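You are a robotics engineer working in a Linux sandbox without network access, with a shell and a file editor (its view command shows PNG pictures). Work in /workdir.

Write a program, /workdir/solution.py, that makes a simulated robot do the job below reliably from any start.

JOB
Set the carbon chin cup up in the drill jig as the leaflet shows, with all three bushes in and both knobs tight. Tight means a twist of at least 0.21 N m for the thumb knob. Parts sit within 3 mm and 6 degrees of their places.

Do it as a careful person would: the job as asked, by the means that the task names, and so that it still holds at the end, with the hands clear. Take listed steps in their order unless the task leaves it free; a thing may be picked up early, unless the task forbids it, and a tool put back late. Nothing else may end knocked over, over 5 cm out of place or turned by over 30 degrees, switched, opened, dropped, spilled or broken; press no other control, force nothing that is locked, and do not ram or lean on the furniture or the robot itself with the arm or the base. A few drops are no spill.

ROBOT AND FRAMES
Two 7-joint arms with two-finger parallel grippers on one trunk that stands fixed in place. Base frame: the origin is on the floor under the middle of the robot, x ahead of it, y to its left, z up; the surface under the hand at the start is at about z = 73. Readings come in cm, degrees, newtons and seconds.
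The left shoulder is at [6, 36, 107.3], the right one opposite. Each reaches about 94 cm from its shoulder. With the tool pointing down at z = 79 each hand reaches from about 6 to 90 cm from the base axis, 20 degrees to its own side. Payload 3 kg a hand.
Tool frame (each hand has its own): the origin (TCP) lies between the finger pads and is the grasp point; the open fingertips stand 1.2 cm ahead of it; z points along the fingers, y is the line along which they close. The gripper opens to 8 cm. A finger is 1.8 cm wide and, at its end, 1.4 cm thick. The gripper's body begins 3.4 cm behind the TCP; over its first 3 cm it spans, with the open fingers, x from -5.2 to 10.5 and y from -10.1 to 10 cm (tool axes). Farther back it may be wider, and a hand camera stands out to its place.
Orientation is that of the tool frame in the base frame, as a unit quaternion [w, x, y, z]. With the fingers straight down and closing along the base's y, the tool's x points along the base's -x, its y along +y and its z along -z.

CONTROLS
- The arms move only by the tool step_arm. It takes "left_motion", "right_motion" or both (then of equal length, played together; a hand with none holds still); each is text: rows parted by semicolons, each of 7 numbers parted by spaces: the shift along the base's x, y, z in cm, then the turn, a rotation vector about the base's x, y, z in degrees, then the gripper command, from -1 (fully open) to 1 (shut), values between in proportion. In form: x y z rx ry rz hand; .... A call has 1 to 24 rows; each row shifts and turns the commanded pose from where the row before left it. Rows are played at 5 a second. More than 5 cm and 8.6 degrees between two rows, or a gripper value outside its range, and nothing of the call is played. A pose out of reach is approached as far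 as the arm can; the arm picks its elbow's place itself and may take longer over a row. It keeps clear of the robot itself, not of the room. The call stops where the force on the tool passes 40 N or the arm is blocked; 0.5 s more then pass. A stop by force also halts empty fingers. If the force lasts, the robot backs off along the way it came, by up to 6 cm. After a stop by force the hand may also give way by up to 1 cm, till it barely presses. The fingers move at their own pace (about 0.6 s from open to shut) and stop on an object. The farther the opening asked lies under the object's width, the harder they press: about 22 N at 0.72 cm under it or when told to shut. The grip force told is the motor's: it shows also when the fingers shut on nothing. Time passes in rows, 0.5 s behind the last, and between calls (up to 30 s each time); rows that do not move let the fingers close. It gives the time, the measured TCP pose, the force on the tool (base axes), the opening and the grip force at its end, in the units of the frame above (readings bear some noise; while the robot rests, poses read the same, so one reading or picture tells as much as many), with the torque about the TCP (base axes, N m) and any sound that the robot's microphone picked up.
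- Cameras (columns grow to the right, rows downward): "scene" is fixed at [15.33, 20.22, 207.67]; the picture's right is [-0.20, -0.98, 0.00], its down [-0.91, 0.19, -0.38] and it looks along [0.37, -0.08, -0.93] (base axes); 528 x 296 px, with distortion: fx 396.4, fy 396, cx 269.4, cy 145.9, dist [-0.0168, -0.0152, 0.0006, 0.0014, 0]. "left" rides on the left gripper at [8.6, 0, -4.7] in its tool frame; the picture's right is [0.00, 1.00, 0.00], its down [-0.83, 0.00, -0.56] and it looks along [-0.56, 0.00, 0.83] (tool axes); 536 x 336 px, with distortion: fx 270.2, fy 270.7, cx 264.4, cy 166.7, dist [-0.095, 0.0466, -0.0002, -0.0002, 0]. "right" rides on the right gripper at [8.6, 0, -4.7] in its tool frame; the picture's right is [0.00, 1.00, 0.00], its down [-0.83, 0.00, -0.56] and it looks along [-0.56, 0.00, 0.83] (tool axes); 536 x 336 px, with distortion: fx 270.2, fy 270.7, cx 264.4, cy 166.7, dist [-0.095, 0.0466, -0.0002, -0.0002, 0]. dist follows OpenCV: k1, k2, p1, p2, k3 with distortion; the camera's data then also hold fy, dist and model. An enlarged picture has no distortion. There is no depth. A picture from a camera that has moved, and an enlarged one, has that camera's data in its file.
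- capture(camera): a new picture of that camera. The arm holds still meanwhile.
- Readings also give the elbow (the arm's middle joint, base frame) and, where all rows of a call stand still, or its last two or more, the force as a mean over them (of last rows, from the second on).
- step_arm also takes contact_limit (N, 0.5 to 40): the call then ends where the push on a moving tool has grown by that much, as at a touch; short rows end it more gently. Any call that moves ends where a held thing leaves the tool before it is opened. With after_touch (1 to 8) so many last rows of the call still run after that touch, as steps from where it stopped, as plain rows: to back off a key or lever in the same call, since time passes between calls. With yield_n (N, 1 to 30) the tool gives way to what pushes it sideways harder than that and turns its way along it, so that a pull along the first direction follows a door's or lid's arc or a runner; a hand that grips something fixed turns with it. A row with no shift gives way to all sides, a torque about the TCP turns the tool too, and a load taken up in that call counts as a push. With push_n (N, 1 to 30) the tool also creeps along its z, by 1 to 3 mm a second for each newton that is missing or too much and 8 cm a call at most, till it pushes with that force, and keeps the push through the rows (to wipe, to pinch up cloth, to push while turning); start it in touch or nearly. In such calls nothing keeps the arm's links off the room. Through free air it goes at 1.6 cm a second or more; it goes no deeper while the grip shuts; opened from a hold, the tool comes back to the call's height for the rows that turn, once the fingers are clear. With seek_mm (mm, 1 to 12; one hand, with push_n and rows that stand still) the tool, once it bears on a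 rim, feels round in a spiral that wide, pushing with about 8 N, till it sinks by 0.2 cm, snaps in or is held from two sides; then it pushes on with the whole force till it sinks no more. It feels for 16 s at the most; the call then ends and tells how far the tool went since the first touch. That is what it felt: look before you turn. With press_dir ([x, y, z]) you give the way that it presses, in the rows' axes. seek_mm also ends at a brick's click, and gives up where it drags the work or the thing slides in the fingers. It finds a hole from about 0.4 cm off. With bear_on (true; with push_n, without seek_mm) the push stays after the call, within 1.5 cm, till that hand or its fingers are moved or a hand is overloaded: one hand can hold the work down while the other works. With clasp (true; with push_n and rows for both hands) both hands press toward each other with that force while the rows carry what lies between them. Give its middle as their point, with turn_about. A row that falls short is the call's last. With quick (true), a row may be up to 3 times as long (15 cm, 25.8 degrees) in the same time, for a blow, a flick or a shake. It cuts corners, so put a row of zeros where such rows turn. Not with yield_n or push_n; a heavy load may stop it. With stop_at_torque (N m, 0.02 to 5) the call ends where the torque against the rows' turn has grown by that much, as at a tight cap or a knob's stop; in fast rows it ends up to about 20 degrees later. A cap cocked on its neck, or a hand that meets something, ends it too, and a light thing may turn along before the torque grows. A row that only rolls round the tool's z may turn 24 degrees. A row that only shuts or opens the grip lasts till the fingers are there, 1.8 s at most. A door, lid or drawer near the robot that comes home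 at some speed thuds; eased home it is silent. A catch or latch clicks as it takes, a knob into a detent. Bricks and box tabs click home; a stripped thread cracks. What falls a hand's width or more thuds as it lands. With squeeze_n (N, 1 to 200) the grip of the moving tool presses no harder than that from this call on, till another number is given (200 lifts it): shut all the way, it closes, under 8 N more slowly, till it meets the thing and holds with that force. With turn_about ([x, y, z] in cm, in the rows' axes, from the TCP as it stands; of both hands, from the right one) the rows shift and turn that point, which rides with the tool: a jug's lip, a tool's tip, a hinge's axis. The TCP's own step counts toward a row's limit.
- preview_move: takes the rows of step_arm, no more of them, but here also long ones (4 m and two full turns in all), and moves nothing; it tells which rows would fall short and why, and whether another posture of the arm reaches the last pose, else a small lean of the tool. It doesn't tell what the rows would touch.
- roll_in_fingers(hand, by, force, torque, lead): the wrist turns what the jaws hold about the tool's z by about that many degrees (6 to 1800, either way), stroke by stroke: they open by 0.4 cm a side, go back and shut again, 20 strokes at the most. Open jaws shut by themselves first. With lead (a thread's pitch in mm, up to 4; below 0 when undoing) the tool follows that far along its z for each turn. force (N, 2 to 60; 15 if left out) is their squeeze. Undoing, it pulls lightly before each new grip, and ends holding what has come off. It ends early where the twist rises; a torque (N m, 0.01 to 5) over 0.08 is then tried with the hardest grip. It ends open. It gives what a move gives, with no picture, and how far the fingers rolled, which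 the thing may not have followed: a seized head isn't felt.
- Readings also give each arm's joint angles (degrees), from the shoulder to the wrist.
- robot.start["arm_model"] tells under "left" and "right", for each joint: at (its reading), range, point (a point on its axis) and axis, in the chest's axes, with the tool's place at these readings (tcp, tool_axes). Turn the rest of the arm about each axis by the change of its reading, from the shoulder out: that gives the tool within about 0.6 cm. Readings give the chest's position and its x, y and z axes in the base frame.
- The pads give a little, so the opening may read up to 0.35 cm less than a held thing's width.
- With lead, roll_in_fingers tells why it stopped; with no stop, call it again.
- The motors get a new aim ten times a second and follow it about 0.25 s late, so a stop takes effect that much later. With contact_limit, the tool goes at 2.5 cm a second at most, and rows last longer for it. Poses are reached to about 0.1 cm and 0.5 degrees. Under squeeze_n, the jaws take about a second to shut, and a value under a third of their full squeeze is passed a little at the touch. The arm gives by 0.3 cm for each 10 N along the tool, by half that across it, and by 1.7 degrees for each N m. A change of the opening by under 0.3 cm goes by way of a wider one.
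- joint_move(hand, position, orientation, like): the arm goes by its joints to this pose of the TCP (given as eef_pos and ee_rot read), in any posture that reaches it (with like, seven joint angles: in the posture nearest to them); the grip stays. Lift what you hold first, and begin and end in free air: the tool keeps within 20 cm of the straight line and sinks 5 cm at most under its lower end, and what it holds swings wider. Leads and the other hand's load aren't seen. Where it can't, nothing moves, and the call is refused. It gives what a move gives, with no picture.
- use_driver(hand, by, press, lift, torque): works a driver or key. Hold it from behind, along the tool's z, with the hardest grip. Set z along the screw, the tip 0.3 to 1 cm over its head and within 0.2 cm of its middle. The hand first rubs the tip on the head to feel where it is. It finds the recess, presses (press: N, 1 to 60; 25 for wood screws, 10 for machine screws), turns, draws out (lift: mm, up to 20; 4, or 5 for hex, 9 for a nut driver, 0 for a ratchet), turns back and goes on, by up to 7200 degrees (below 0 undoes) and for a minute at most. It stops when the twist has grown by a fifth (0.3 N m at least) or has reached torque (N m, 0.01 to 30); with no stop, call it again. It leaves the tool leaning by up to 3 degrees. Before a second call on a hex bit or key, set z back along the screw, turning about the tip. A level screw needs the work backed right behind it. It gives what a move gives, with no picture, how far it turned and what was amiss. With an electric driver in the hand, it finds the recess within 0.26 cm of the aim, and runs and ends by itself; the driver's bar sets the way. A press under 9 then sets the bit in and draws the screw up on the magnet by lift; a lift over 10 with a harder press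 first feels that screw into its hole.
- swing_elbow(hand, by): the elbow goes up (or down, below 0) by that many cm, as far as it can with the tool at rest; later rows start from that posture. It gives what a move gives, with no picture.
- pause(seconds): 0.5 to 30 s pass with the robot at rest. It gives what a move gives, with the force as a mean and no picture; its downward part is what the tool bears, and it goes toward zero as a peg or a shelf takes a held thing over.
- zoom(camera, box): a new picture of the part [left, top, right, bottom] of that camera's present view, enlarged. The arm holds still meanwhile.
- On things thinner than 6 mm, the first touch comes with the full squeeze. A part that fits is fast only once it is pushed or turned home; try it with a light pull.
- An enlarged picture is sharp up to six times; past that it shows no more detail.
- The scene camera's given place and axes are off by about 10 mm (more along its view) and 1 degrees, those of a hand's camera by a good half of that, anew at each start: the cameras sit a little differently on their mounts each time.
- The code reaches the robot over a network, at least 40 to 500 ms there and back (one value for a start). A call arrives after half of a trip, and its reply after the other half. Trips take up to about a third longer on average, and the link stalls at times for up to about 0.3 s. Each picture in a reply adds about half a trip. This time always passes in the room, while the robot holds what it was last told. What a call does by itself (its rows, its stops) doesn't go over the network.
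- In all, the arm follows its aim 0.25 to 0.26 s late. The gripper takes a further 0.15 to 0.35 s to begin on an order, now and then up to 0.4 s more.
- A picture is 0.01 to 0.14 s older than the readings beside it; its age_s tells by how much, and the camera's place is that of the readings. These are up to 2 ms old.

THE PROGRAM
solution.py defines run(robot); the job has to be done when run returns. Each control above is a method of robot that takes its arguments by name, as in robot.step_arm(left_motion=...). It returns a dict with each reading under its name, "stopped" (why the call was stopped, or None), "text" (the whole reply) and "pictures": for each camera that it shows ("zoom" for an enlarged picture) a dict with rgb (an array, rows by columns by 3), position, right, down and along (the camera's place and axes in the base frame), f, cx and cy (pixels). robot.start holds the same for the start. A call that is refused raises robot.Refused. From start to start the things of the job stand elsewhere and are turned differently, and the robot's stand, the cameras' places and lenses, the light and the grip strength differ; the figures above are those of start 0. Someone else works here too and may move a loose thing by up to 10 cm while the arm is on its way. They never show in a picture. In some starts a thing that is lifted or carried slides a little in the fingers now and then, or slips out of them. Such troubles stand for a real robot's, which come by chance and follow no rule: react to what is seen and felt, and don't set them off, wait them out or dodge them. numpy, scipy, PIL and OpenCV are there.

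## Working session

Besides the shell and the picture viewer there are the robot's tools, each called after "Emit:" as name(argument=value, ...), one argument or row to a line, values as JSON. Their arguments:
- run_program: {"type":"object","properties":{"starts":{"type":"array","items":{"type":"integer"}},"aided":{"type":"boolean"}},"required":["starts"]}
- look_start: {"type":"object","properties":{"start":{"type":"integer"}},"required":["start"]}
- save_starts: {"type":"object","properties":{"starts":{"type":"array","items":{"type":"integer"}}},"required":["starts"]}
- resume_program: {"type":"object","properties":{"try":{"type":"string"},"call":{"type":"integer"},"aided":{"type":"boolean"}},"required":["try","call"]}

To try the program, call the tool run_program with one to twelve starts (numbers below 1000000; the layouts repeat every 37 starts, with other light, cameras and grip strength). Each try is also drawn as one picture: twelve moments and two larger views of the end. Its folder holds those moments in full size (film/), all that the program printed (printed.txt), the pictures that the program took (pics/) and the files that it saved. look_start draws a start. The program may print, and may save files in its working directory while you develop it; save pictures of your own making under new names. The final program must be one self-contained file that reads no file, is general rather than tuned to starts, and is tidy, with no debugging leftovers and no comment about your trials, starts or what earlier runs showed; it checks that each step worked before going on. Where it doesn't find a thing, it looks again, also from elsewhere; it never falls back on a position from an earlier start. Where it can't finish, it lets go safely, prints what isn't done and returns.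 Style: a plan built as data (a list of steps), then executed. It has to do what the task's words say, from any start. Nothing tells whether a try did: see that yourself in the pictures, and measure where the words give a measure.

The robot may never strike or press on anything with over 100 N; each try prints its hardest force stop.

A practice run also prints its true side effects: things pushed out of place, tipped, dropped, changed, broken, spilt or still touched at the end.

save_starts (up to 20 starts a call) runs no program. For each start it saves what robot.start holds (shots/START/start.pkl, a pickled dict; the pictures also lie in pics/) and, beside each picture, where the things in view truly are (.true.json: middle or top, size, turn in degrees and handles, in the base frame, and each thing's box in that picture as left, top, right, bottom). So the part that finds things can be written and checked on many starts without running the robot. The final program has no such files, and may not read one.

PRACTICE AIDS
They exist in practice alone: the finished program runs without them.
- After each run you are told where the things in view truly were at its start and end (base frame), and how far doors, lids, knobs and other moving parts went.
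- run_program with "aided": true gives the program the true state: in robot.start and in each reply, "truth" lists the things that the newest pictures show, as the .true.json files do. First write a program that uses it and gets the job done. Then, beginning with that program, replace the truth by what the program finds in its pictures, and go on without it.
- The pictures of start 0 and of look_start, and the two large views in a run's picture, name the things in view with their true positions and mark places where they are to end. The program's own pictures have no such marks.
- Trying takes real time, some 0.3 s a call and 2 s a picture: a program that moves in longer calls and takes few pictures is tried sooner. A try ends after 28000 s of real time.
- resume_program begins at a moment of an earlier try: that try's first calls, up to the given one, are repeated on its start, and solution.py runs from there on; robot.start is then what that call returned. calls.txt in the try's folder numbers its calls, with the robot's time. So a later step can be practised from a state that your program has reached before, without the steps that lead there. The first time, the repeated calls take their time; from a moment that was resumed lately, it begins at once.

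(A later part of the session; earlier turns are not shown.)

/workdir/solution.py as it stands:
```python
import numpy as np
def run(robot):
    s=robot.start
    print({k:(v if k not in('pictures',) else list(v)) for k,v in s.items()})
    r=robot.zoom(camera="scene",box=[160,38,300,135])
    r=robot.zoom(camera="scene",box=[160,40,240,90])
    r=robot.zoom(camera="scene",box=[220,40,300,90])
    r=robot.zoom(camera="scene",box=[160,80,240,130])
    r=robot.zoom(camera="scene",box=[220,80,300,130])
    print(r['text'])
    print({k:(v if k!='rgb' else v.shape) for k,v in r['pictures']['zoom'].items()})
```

View /workdir/pics/scenes0.png

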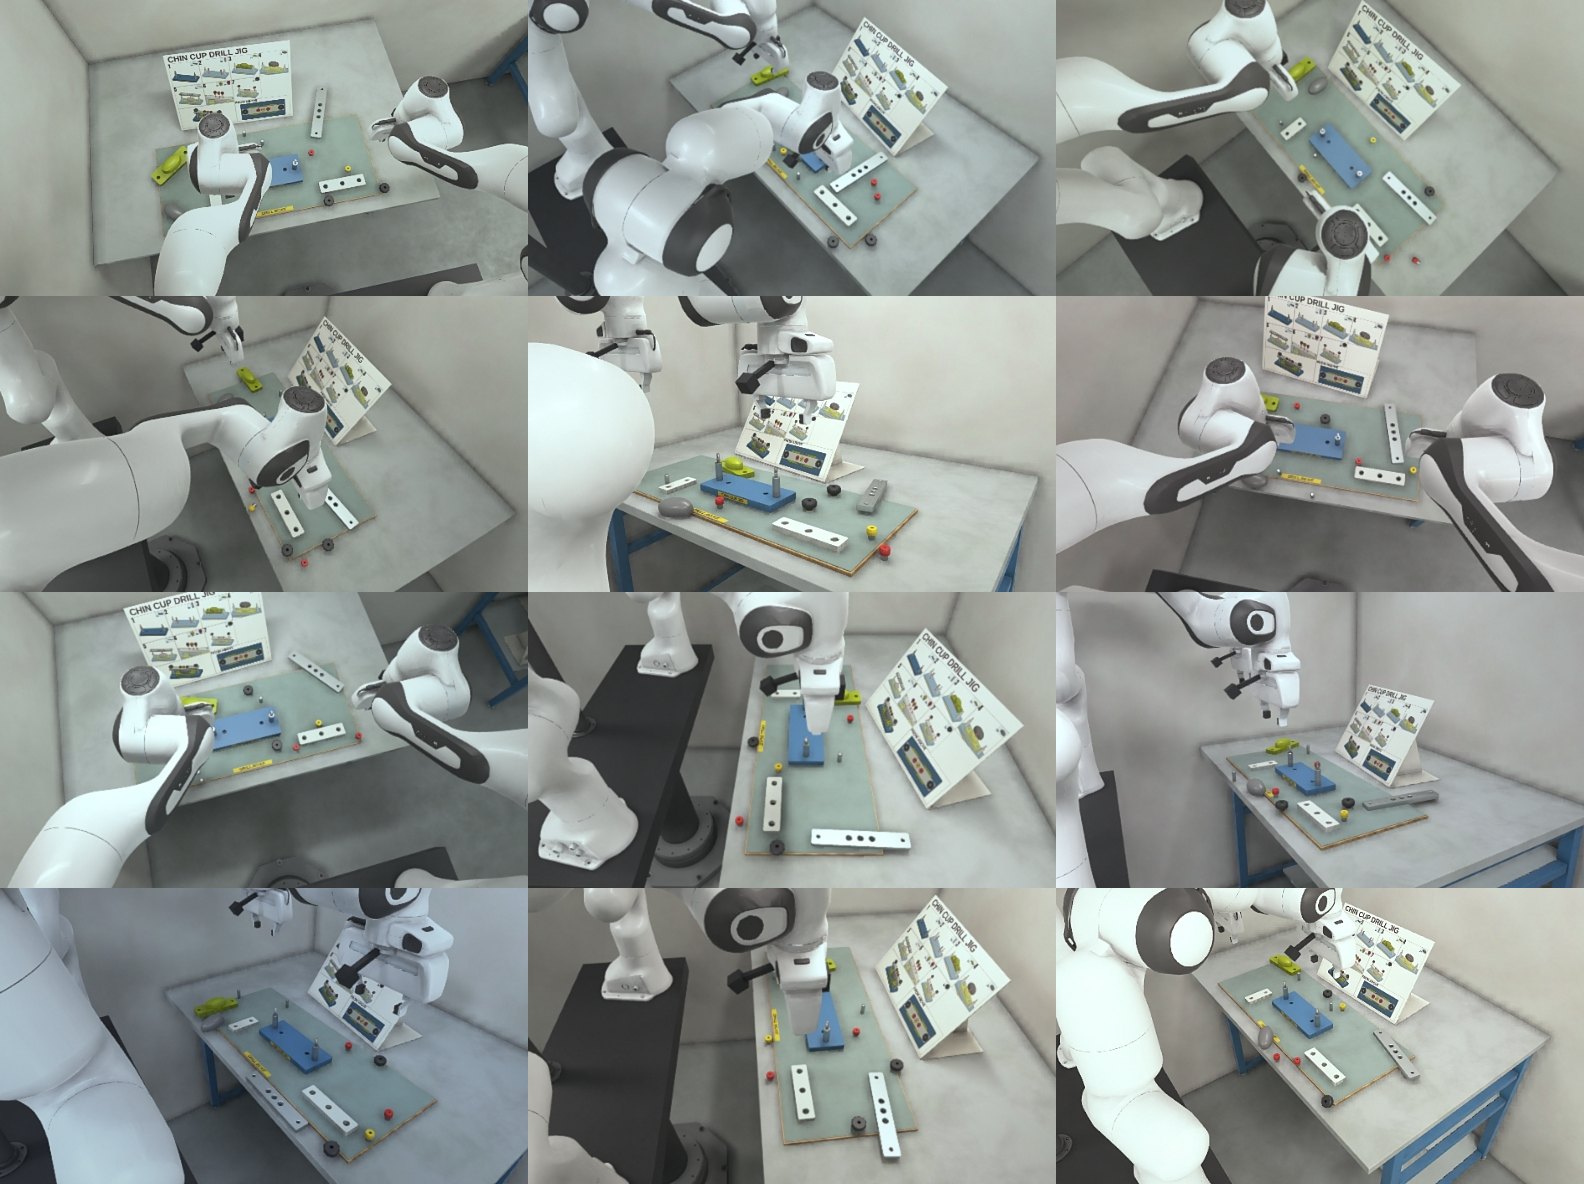

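```bash
mkdir -p /workdir/dev; cd /workdir; cat > dev/mini.py <<'E'
import numpy as np, time, pickle
from scipy.spatial.transform import Rotation as Rot
DOWN=np.diag([-1.,1.,-1.])
def rz(d): return Rot.from_euler('z',d,degrees=True).as_matrix()
def ry(d): return Rot.from_euler('y',d,degrees=True).as_matrix()
def rx(d): return Rot.from_euler('x',d,degrees=True).as_matrix()
class R:
    def __init__(s,robot):
        s.r=robot; s.last=robot.start; s.grip={'left':-1,'right':-1}; s.log=[]
    def pose(s,h):
        q=s.last[h+'_ee_rot']
        return np.array(s.last[h+'_eef_pos']),Rot.from_quat([q[1],q[2],q[3],q[0]]).as_matrix()
    def go(s,h,p,Rm=None,g=None,step=4.5,hold=0,**kw):
        p0,R0=s.pose(h)
        if Rm is None: Rm=R0
        if g is not None: s.grip[h]=g
        d=np.array(p,float)-p0; rv=Rot.from_matrix(Rm@R0.T).as_rotvec(degrees=True)
        n=int(max(1,np.ceil(np.linalg.norm(d)/step),np.ceil(np.linalg.norm(rv)/8.4)))
        rows=[' '.join('%.4f'%v for v in [*(d/n),*(rv/n),s.grip[h]])]*n+['0 0 0 0 0 0 %.3f'%s.grip[h]]*hold
        while rows:
            s.last=s.r.step_arm(**{h+'_motion':';'.join(rows[:24])},**kw); rows=rows[24:]
            if s.last['stopped']: print('STOP',s.last['stopped']); break
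        return s.last
    def proj(s,pic,P):
        d=np.array(P)-pic['position']
        x=d@pic['right']/(d@pic['along']); y=d@pic['down']/(d@pic['along'])
        return pic['cx']+pic['f']*x,pic['cy']+pic['f']*y
    def cap(s,h):
        r=s.r.capture(camera=h); pic=r['pictures'][h]; s.log.append((h,pic,s.pose(h))); return pic
    def zoom(s,h,box):
        r=s.r.zoom(camera=h,box=[float(b) for b in box]); pic=r['pictures']['zoom']; s.log.append((h,pic,s.pose(h))); return pic
    def aim(s,h,P,dist,yaw=0,tilt=0):
        # camera axis through P; tilt 0 = camera looks straight down
        Rm=rz(yaw)@ry(-tilt+34.25)@DOWN
        al=Rm@np.array([-.5628,0,.8266]); c=np.array(P)-al*dist
        p=c-Rm@np.array([8.6,0,-4.7])
        return p,Rm
E
cat > dev/e1.py <<'E'
def run(robot):
    m=R(robot)
    T={}
    for t in robot.start['truth']: T.setdefault(t['name'],[]).append(t)
    r=m.go('left',[50,25,100],DOWN,hold=1)
    print({k:(v if k not in('pictures','truth') else len(v)) for k,v in r.items()})
    m.zoom('left',[90,240,220,336])
    m.go('left',[50,25,100],DOWN,g=0.5,hold=5)
    print(m.last['text'])
    m.cap('left')
    m.zoom('left',[180,230,350,336])
    m.go('left',[50,25,100],DOWN,g=-1,hold=1)
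    def shot(h,P,dist,yaw,tilt,half):
        p,Rm=m.aim(h,P,dist,yaw,tilt)
        m.go(h,p,Rm,hold=2)
        print(P,p.round(2),m.pose(h)[0],Rot.from_matrix(m.pose(h)[1]@Rm.T).as_rotvec(degrees=True).round(2),m.last[h+'_joint angles'],m.last['t'])
        w=half/dist*270
        return m.zoom(h,[264.4-w,166.7-w*0.627,264.4+w,166.7+w*.627])
    m.go('right',[45,-40,100],DOWN)
    shot('left',[59.3,12,78],28,0,0,15)
    shot('left',[59.3,12,78],28,0,45,15)
    shot('left',[59.3,22,80],28,0,50,6)
    shot('left',[51.7,45.1,75.5],24,0,0,8)
    shot('left',[51.7,45.1,75.5],24,-41,55,7)
    shot('left',[68.9,44.3,76.1],24,36,0,10)
    shot('left',[68.9,44.3,76.1],24,36,55,10)
    shot('left',[47.4,19.2,75.2],24,0,55,4)
    shot('left',[71,11.4,75.8],28,0,55,4.5)
    m.go('left',[45,40,100],DOWN)
    shot('right',[45.5,-6.8,75.1],24,0,55,4)
    shot('right',[45.5,-6.8,75.1],24,0,0,4)
    shot('right',[46.5,-27.1,74.2],24,0,55,4)
    shot('right',[55.4,-16.2,75.2],24,0,0,4)
    shot('right',[80.1,-12.1,74.4],28,69,0,13)
    shot('right',[50,-14,75],28,0,0,13)
    pickle.dump(m.log,open('log.pkl','wb'))
E
cat dev/mini.py dev/e1.py > solution.py
```

```text
(no output)
```

Emit:
run_program(
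  starts=[0],
  aided=true,
)

```text
start 0: the program ran to its end; ended at 47 s after 38 calls; force stops 0; side effects: none; picture: runs/003_start0/film.png
truly, at the start (base frame, cm): dowel pin middle [75.8, 17.2, 75.8], turned -167.0 degrees; dowel pin middle [71.0, 11.4, 75.8], turned -171.0 degrees; green form middle [68.9, 44.3, 76.1], turned 126.0 degrees; carbon chin cup middle [51.7, 45.1, 75.5], turned -131.0 degrees; drill template middle [80.1, -12.1, 74.4], turned 159.0 degrees; red drill bush middle [63.8, -5.0, 75.2], turned 138.0 degrees; yellow drill bush middle [55.4, -16.2, 75.2], turned 137.0 degrees; red drill bush middle [47.4, 19.2, 75.2], turned -70.0 degrees; thumb knob middle [46.5, -27.1, 74.2], turned -81.0 degrees; thumb knob middle [45.5, -6.8, 75.1], turned 50.0 degrees; drill jig base middle [59.3, 12.0, 78.7], turned -90.0 degrees; drill jig kit board middle [60.8, 12.0, 74.2], turned -90.0 degrees; drill jig leaflet middle [91.1, 18.5, 86.3], turned -93.0 degrees
truly, at the end (base frame, cm): dowel pin middle [75.8, 17.2, 75.8], turned -167.0 degrees; dowel pin middle [71.0, 11.4, 75.8], turned -171.0 degrees; green form middle [68.9, 44.3, 76.1], turned 126.0 degrees; carbon chin cup middle [51.7, 45.1, 75.5], turned -131.0 degrees; drill template middle [80.1, -12.1, 74.4], turned 159.0 degrees; red drill bush middle [63.8, -5.0, 75.2], turned 138.0 degrees; yellow drill bush middle [55.4, -16.2, 75.2], turned 137.0 degrees; red drill bush middle [47.4, 19.2, 75.2], turned -70.0 degrees; thumb knob middle [46.5, -27.1, 74.2], turned -81.0 degrees; thumb knob middle [45.5, -6.8, 75.1], turned 50.0 degrees; drill jig base middle [59.3, 12.0, 78.7], turned -90.0 degrees; drill jig kit board middle [60.8, 12.0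, 74.2], turned -90.0 degrees
.5, 142.0, 1.9, 48.7, 12.7]
left_elbow: [8.1, 34.91, 139.67]
right_eef_pos: [55.91, -27.23, 98.74]
right_ee_rot: [0.0, -0.001, 1.0, 0.0]
right_contact_force: [-0.1, -0.2, -0.4]
right_mean force: [0.19, 0.07, 0.0]
right_moment: [0.05, 0.03, 0.0]
right_gripper_width: 8.01
right_grasp_force: 0.0
right_joint angles: [5.5, -0.8, 4.4, 132.8, 0.1, 48.0, 9.8]
right_elbow: [13.66, -34.55, 139.3]
left joints allow a turn about the tool's z of: [220.0, -110.0]
chest position: [0.01, -0.01, 107.3]
chest axes: [[1.0, 0.0, 0.0], [0.0, 1.0, 0.0], [0.0, 0.0, 1.0]]
[59.3, 12, 78] [63.76 12.   97.28] [63.78 12.1  97.19] [-0.03  0.05 -0.11] [11.7, 42.3, 10.6, 69.6, 4.9, 100.8, 21.1] 8.1
[59.3, 12, 78] [48.83 12.   94.79] [48.75 11.9  94.89] [-0.22  0.08 -0.14] [17.2, -2.3, 12.8, 144.4, -9.5, 28.8, 37.9] 10.3
[59.3, 22, 80] [47.4  22.   95.81] [47.47 21.92 95.87] [0.23 0.01 0.03] [12.6, -13.2, 6.5, 157.2, -10.9, 21.4, 28.8] 11.9
[51.7, 45.1, 75.5] [56.16 45.1  90.78] [55.96 45.15 90.76] [ 0.   -0.42  0.  ] [1.9, 25.5, -11.5, 107.1, -0.7, 81.3, -9.7] 14.2
[51.7, 45.1, 75.5] [44.19 51.63 87.92] [44.39 51.68 87.86] [0.22 0.4  0.32] [-9.3, -1.2, -13.6, 155.1, 48.1, 24.4, -107.6] 17.0
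[68.9, 44.3, 76.1] [72.51 46.92 91.38] [72.45 47.06 91.31] [ 0.27 -0.04  0.01] [-7.2, 59.5, -13.4, 48.2, 22.5, 105.7, 18.4] 20.3
[68.9, 44.3, 76.1] [60.85 38.45 88.52] [60.86 38.27 88.6 ] [-0.19 -0.12 -0.53] [37.7, 17.3, -38.5, 138.8, -9.1, 10.8, 46.4] 22.8
[47.4, 19.2, 75.2] [37.45 19.2  87.62] [37.47 19.43 87.6 ] [0.16 0.02 0.38] [76.6, -14.8, -59.9, 165.1, -84.8, 18.4, 96.8] 25.2
[71, 11.4, 75.8] [57.77 11.4  90.51] [57.82 11.17 90.53] [ 0.04  0.02 -0.23] [59.8, 16.7, -33.0, 134.8, -4.5, 12.9, 33.5] 27.3
[45.5, -6.8, 75.1] [35.55 -6.8  87.52] [35.69 -7.04 87.64] [-0.23  0.02 -0.04] [-35.9, -9.3, 80.0, 159.7, -37.5, 9.0, 81.7] 32.5
[45.5, -6.8, 75.1] [49.96 -6.8  90.38] [49.99 -6.9  90.34] [ 0.15 -0.06 -0.29] [-19.9, 40.8, 54.8, 106.5, -13.0, 78.0, 42.4] 34.9
[46.5, -27.1, 74.2] [ 36.55 -27.1   86.62] [ 36.66 -26.9   86.86] [-0.11  0.02 -0.02] [32.2, -10.4, -31.7, 168.7, -97.7, 5.6, 96.6] 39.8
[55.4, -16.2, 75.2] [ 59.86 -16.2   90.48] [ 59.63 -16.38  90.41] [ 0.19 -0.17 -0.18] [43.4, 40.3, -33.6, 90.2, 26.6, 91.4, 1.9] 42.6
[80.1, -12.1, 74.4] [81.7  -7.93 93.68] [ 69.31 -12.65  91.82] [ 1.000e-02  8.000e-02 -3.769e+01] [29.3, 70.7, -25.2, 28.4, 15.4, 116.5, -15.2] 44.6
[50, -14, 75] [ 54.46 -14.    94.28] [ 54.63 -14.06  94.17] [-0.1   0.05 -0.33] [48.4, 29.5, -33.0, 100.4, 23.6, 89.7, 7.0] 46.9
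```

```bash
cd /workdir; d=$(ls -d runs/* | tail -1); ls $d $d/pics; cat $d/printed.txt; cat $d/calls.txt
```

```text
runs/003_start0:
calls.txt
film
film.png
log.pkl
pics
printed.txt
solution.py

runs/003_start0/pics:
000_left.json
000_left.png
000_right.json
000_right.png
000_scene.json
000_scene.png
002_zoom.json
002_zoom.png
004_left.json
004_left.png
005_zoom.json
005_zoom.png
010_zoom.json
010_zoom.png
012_zoom.json
012_zoom.png
015_zoom.json
015_zoom.png
017_zoom.json
017_zoom.png
020_zoom.json
020_zoom.png
022_zoom.json
022_zoom.png
025_zoom.json
025_zoom.png
027_zoom.json
027_zoom.png
029_zoom.json
029_zoom.png
033_zoom.json
033_zoom.png
036_zoom.json
036_zoom.png
038_zoom.json
038_zoom.png
041_zoom.json
041_zoom.png
043_zoom.json
043_zoom.png
045_zoom.json
045_zoom.png
{'stopped': None, 'text': "t: 1.2\nleft_eef_pos: [50.02, 24.87, 99.9]\nleft_ee_rot: [0.001, -0.001, 1.0, 0.0]\nleft_contact_force: [0.3, 0.8, -0.4]\nleft_moment: [0.02, -0.02, 0.02]\nleft_gripper_width: 7.99\nleft_grasp_force: 0.0\nleft_joint angles: [6.5, -10.6, 7.6, 142.0, 1.9, 48.4, 12.8]\nleft_elbow: [8.29, 34.41, 139.91]\nright_eef_pos: [55.91, -27.22, 98.74]\nright_ee_rot: [0.0, -0.001, 1.0, 0.0]\nright_contact_force: [-0.8, 0.1, 0.1]\nright_moment: [0.0, 0.01, -0.01]\nright_gripper_width: 8.01\nright_grasp_force: 0.1\nright_joint angles: [5.5, -0.8, 4.4, 132.8, 0.1, 48.0, 9.9]\nright_elbow: [13.66, -34.55, 139.3]\nleft joints allow a turn about the tool's z of: [220.0, -110.0]\nchest position: [0.01, -0.01, 107.3]\nchest axes: [[1.0, 0.0001, 0.0], [-0.0001, 1.0, 0.0], [0.0, 0.0, 1.0]]", 't': 1.2, 'left_eef_pos': [50.02, 24.87, 99.9], 'left_ee_rot': [0.001, -0.001, 1.0, 0.0], 'left_contact_force': [0.3, 0.8, -0.4], 'left_moment': [0.02, -0.02, 0.02], 'left_gripper_width': 7.99, 'left_grasp_force':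 0.0, 'left_joint angles': [6.5, -10.6, 7.6, 142.0, 1.9, 48.4, 12.8], 'left_elbow': [8.29, 34.41, 139.91], 'right_eef_pos': [55.91, -27.22, 98.74], 'right_ee_rot': [0.0, -0.001, 1.0, 0.0], 'right_contact_force': [-0.8, 0.1, 0.1], 'right_moment': [0.0, 0.01, -0.01], 'right_gripper_width': 8.01, 'right_grasp_force': 0.1, 'right_joint angles': [5.5, -0.8, 4.4, 132.8, 0.1, 48.0, 9.9], 'right_elbow': [13.66, -34.55, 139.3], "left joints allow a turn about the tool's z of": [220.0, -110.0], 'chest position': [0.01, -0.01, 107.3], 'chest axes': [[1.0, 0.0001, 0.0], [-0.0001, 1.0, 0.0], [0.0, 0.0, 1.0]], 'truth': 13, 'pictures': 0}
t: 3.0
left_eef_pos: [49.94, 25.0, 100.05]
left_ee_rot: [0.0, 0.0, 1.0, 0.0]
left_contact_force: [-0.5, -0.7, -0.2]
left_mean force: [-0.05, -0.09, -0.12]
left_moment: [-0.01, 0.05, 0.0]
left_gripper_width: 1.93
left_grasp_force: 0.0
left_joint angles: [6.5, -10.8, 7.5, 142.0, 1.9, 48.7, 12.7]
left_elbow: [8.1, 34.91, 139.67]
right_eef_pos: [55.91, -27.23, 98.74]
right_ee_rot: [0.0, -0.001, 1.0, 0.0]
right_contact_force: [-0.1, -0.2, -0.4]
right_mean force: [0.19, 0.07, 0.0]
right_moment: [0.05, 0.03, 0.0]
right_gripper_width: 8.01
right_grasp_force: 0.0
right_joint angles: [5.5, -0.8, 4.4, 132.8, 0.1, 48.0, 9.8]
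right_elbow: [13.66, -34.55, 139.3]
left joints allow a turn about the tool's z of: [220.0, -110.0]
chest position: [0.01, -0.01, 107.3]
chest axes: [[1.0, 0.0, 0.0], [0.0, 1.0, 0.0], [0.0, 0.0, 1.0]]
[59.3, 12, 78] [63.76 12.   97.28] [63.78 12.1  97.19] [-0.03  0.05 -0.11] [11.7, 42.3, 10.6, 69.6, 4.9, 100.8, 21.1] 8.1
[59.3, 12, 78] [48.83 12.   94.79] [48.75 11.9  94.89] [-0.22  0.08 -0.14] [17.2, -2.3, 12.8, 144.4, -9.5, 28.8, 37.9] 10.3
[59.3, 22, 80] [47.4  22.   95.81] [47.47 21.92 95.87] [0.23 0.01 0.03] [12.6, -13.2, 6.5, 157.2, -10.9, 21.4, 28.8] 11.9
[51.7, 45.1, 75.5] [56.16 45.1  90.78] [55.96 45.15 90.76] [ 0.   -0.42  0.  ] [1.9, 25.5, -11.5, 107.1, -0.7, 81.3, -9.7] 14.2
[51.7, 45.1, 75.5] [44.19 51.63 87.92] [44.39 51.68 87.86] [0.22 0.4  0.32] [-9.3, -1.2, -13.6, 155.1, 48.1, 24.4, -107.6] 17.0
[68.9, 44.3, 76.1] [72.51 46.92 91.38] [72.45 47.06 91.31] [ 0.27 -0.04  0.01] [-7.2, 59.5, -13.4, 48.2, 22.5, 105.7, 18.4] 20.3
[68.9, 44.3, 76.1] [60.85 38.45 88.52] [60.86 38.27 88.6 ] [-0.19 -0.12 -0.53] [37.7, 17.3, -38.5, 138.8, -9.1, 10.8, 46.4] 22.8
[47.4, 19.2, 75.2] [37.45 19.2  87.62] [37.47 19.43 87.6 ] [0.16 0.02 0.38] [76.6, -14.8, -59.9, 165.1, -84.8, 18.4, 96.8] 25.2
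[71, 11.4, 75.8] [57.77 11.4  90.51] [57.82 11.17 90.53] [ 0.04  0.02 -0.23] [59.8, 16.7, -33.0, 134.8, -4.5, 12.9, 33.5] 27.3
[45.5, -6.8, 75.1] [35.55 -6.8  87.52] [35.69 -7.04 87.64] [-0.23  0.02 -0.04] [-35.9, -9.3, 80.0, 159.7, -37.5, 9.0, 81.7] 32.5
[45.5, -6.8, 75.1] [49.96 -6.8  90.38] [49.99 -6.9  90.34] [ 0.15 -0.06 -0.29] [-19.9, 40.8, 54.8, 106.5, -13.0, 78.0, 42.4] 34.9
[46.5, -27.1, 74.2] [ 36.55 -27.1   86.62] [ 36.66 -26.9   86.86] [-0.11  0.02 -0.02] [32.2, -10.4, -31.7, 168.7, -97.7, 5.6, 96.6] 39.8
[55.4, -16.2, 75.2] [ 59.86 -16.2   90.48] [ 59.63 -16.38  90.41] [ 0.19 -0.17 -0.18] [43.4, 40.3, -33.6, 90.2, 26.6, 91.4, 1.9] 42.6
[80.1, -12.1, 74.4] [81.7  -7.93 93.68] [ 69.31 -12.65  91.82] [ 1.000e-02  8.000e-02 -3.769e+01] [29.3, 70.7, -25.2, 28.4, 15.4, 116.5, -15.2] 44.6
[50, -14, 75] [ 54.46 -14.    94.28] [ 54.63 -14.06  94.17] [-0.1   0.05 -0.33] [48.4, 29.5, -33.0, 100.4, 23.6, 89.7, 7.0] 46.9
1 1.2 s step_arm
2 1.2 s zoom
3 3.0 s step_arm
4 3.1 s capture
5 3.1 s zoom
6 4.7 s step_arm
7 6.1 s step_arm
8 8.1 s step_arm
9 8.1 s zoom
10 10.3 s step_arm
11 10.3 s zoom
12 11.9 s step_arm
13 12.0 s zoom
14 14.2 s step_arm
15 14.2 s zoom
16 17.0 s step_arm
17 17.0 s zoom
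18 20.3 s step_arm
19 20.3 s zoom
20 22.8 s step_arm
21 22.8 s zoom
22 25.2 s step_arm
23 25.3 s zoom
24 27.3 s step_arm
25 27.4 s zoom
26 29.5 s step_arm
27 32.5 s step_arm
28 32.5 s zoom
29 34.9 s step_arm
30 34.9 s zoom
31 39.8 s step_arm
32 39.9 s zoom
33 42.6 s step_arm
34 42.7 s zoom
35 44.6 s step_arm
36 44.6 s zoom
37 46.9 s step_arm
38 46.9 s zoom
```

```bash
cd /workdir; cat > dev/sheet.py <<'E'
import sys,glob
from PIL import Image, ImageDraw
def sheet(files,out,cols=3,scale=1.0):
    ims=[Image.open(f).convert('RGB') for f in files]
    w=int(max(i.width for i in ims)*scale);h=int(max(i.height for i in ims)*scale)
    W=Image.new('RGB',(w*cols,h*((len(ims)+cols-1)//cols)))
    for k,(im,f) in enumerate(zip(ims,files)):
        im=im.resize((int(im.width*scale),int(im.height*scale)),Image.LANCZOS)
        ImageDraw.Draw(im).text((3,3),f.split('/')[-1],fill=(255,0,255))
        W.paste(im,((k%cols)*w,(k//cols)*h))
    W.save(out)
if __name__=='__main__':
    sheet(sys.argv[4:],sys.argv[1],int(sys.argv[2]),float(sys.argv[3]))
E
d=runs/003_start0/pics; python3 dev/sheet.py pics/a.png 3 1 $d/002_zoom.png $d/004_left.png $d/005_zoom.png $d/01?_zoom.png $d/020_zoom.png $d/022_zoom.png; python3 dev/sheet.py pics/b.png 3 1 $d/02[579]_zoom.png $d/0[34]?_zoom.png
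```

```text
(no output)
```

View /workdir/pics/a.png

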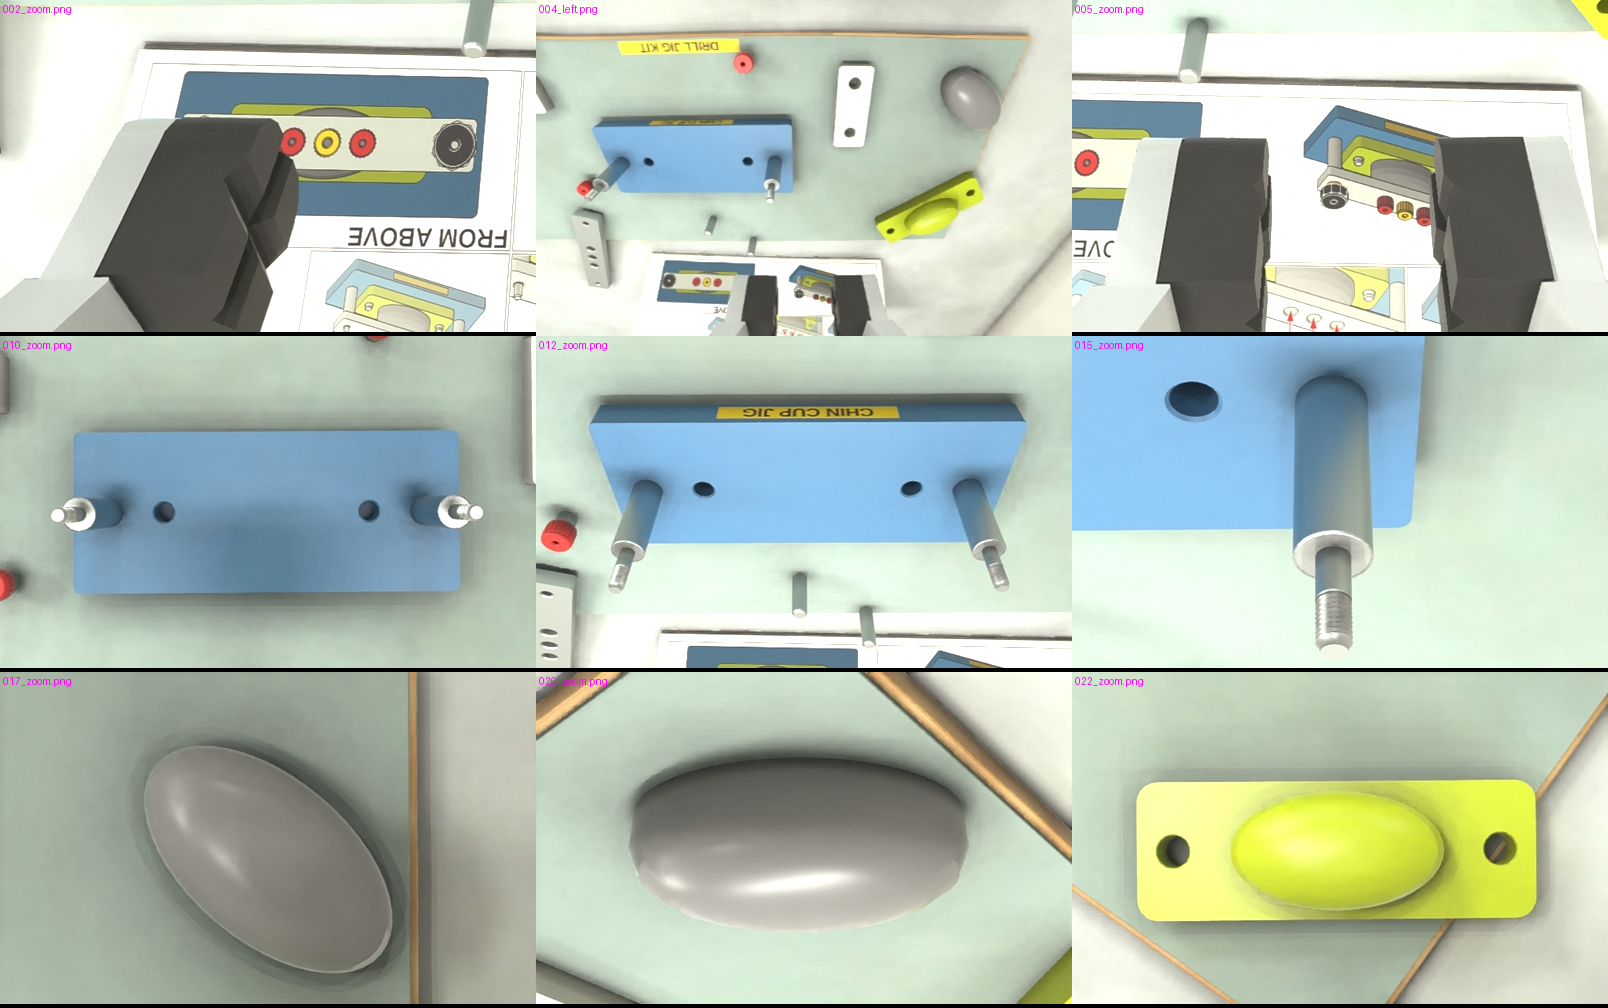

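View /workdir/pics/b.png

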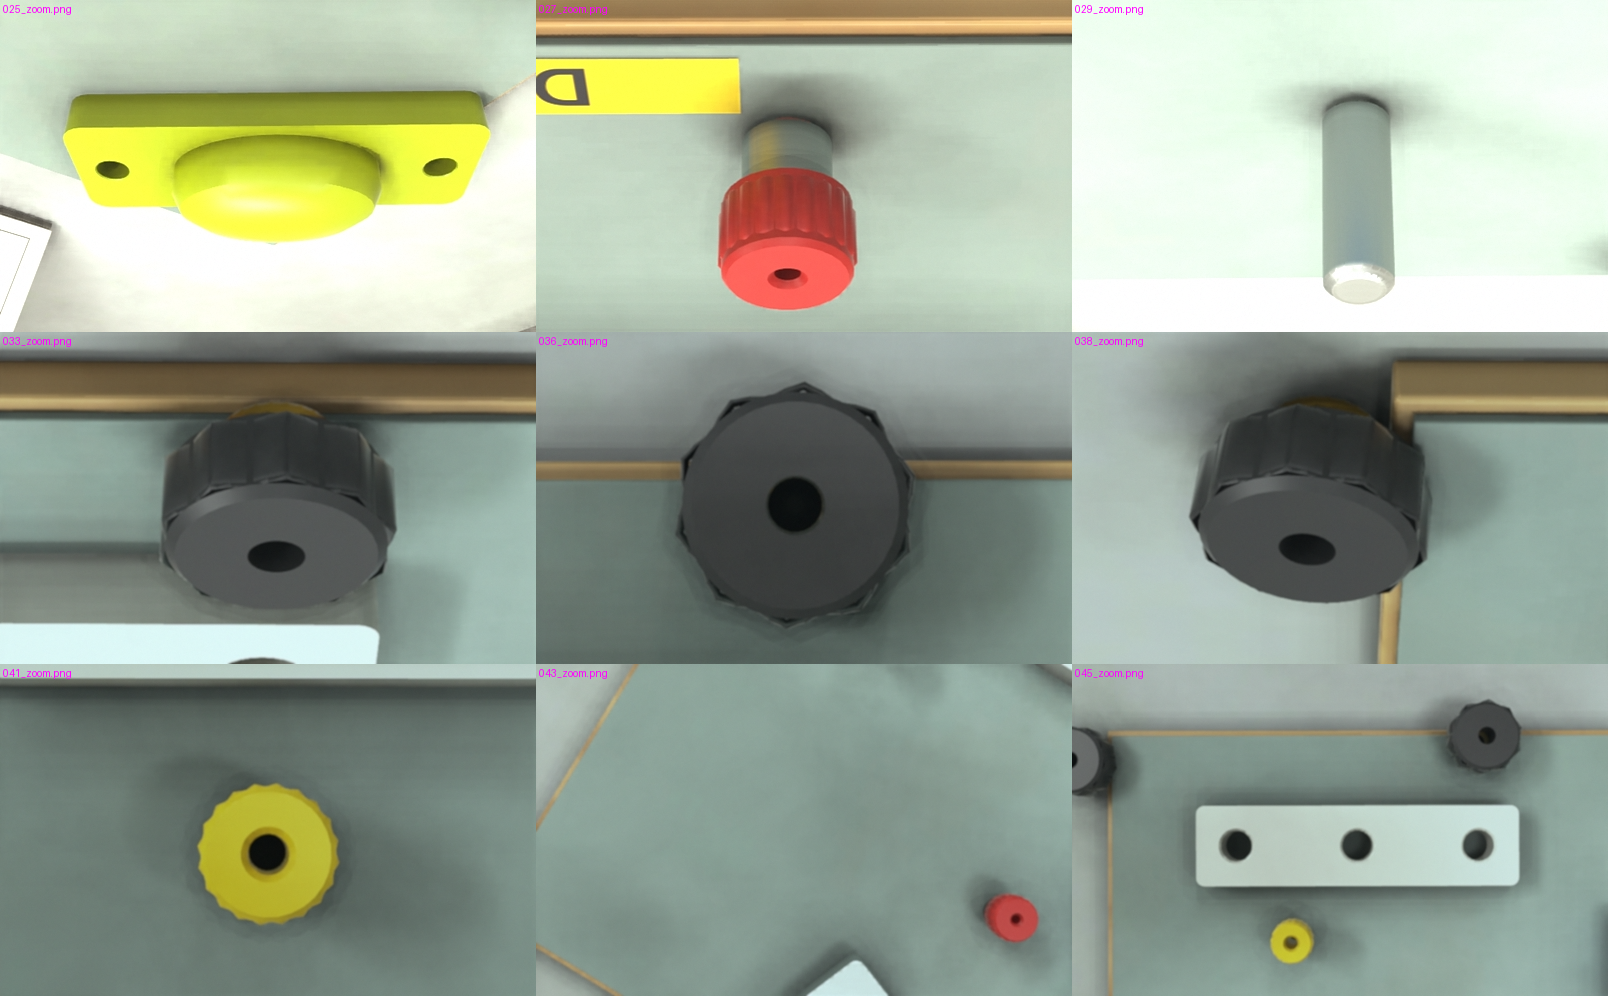

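```bash
cd /workdir; cat > dev/e2.py <<'E'
def run(robot):
    m=R(robot)
    t0=time.time()
    m.go('left',[52,18,100],DOWN,g=0.5,hold=3)
    p,Rm=m.aim('right',[50,18,105],32,90,90)
    m.go('right',p,Rm,hold=3)
    print(p,m.pose('right')[0],m.last['right_joint angles'])
    def z(half):
        w=half/32*270
        m.zoom('right',[264.4-w,166.7-w*0.627,264.4+w,166.7+w*.627]); m.log[-1]=m.log[-1]+(m.pose('left'),m.last['left_gripper_width'])
    z(28); z(14)
    for a in (45,90):
        m.go('left',[52,18,100],rz(a)@DOWN,hold=3); z(16)
    m.go('left',[52,18,100],rz(-90)@DOWN,hold=3); z(16)
    m.go('left',[52,18,100],DOWN,hold=3)
    print('real',time.time()-t0)
    # small moves
    def rows(*r,**k):
        m.last=robot.step_arm(left_motion=';'.join(' '.join(map(str,x)) for x in r),**k)
        print(r[0],len(r),m.last['left_eef_pos'],m.last['left_ee_rot'],m.last['t'])
    Z=[0,0,0,0,0,0,.5]
    rows(Z);rows(Z,Z,Z);rows(Z)
    for k in range(4): rows([.05,0,0,0,0,0,.5])
    for k in range(4): rows([0,.05,0,0,0,0,.5])
    for k in range(3): rows([0,0,0,0,0,.2,.5])
    rows([4,0,0,0,0,0,.5],[4,0,0,0,0,0,.5]);rows(Z);rows(Z)
    rows([0,0,-4,0,0,0,.5],[0,0,-4,0,0,0,.5]);rows(Z);rows(Z)
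    m.last=robot.pause(seconds=2);print(m.last['left_eef_pos'])
    print('real',time.time()-t0)
    print(robot.preview_move(left_motion='40 0 0 0 0 0 0; 0 0 0 0 0 170 0'))
    print(robot.preview_move(left_motion='4 0 0 0 0 0 0; 0 0 0 0 0 17 0'))
    pickle.dump(m.log,open('log.pkl','wb'))
E
cat dev/mini.py dev/e2.py > solution.py
```

```text
(no output)
```

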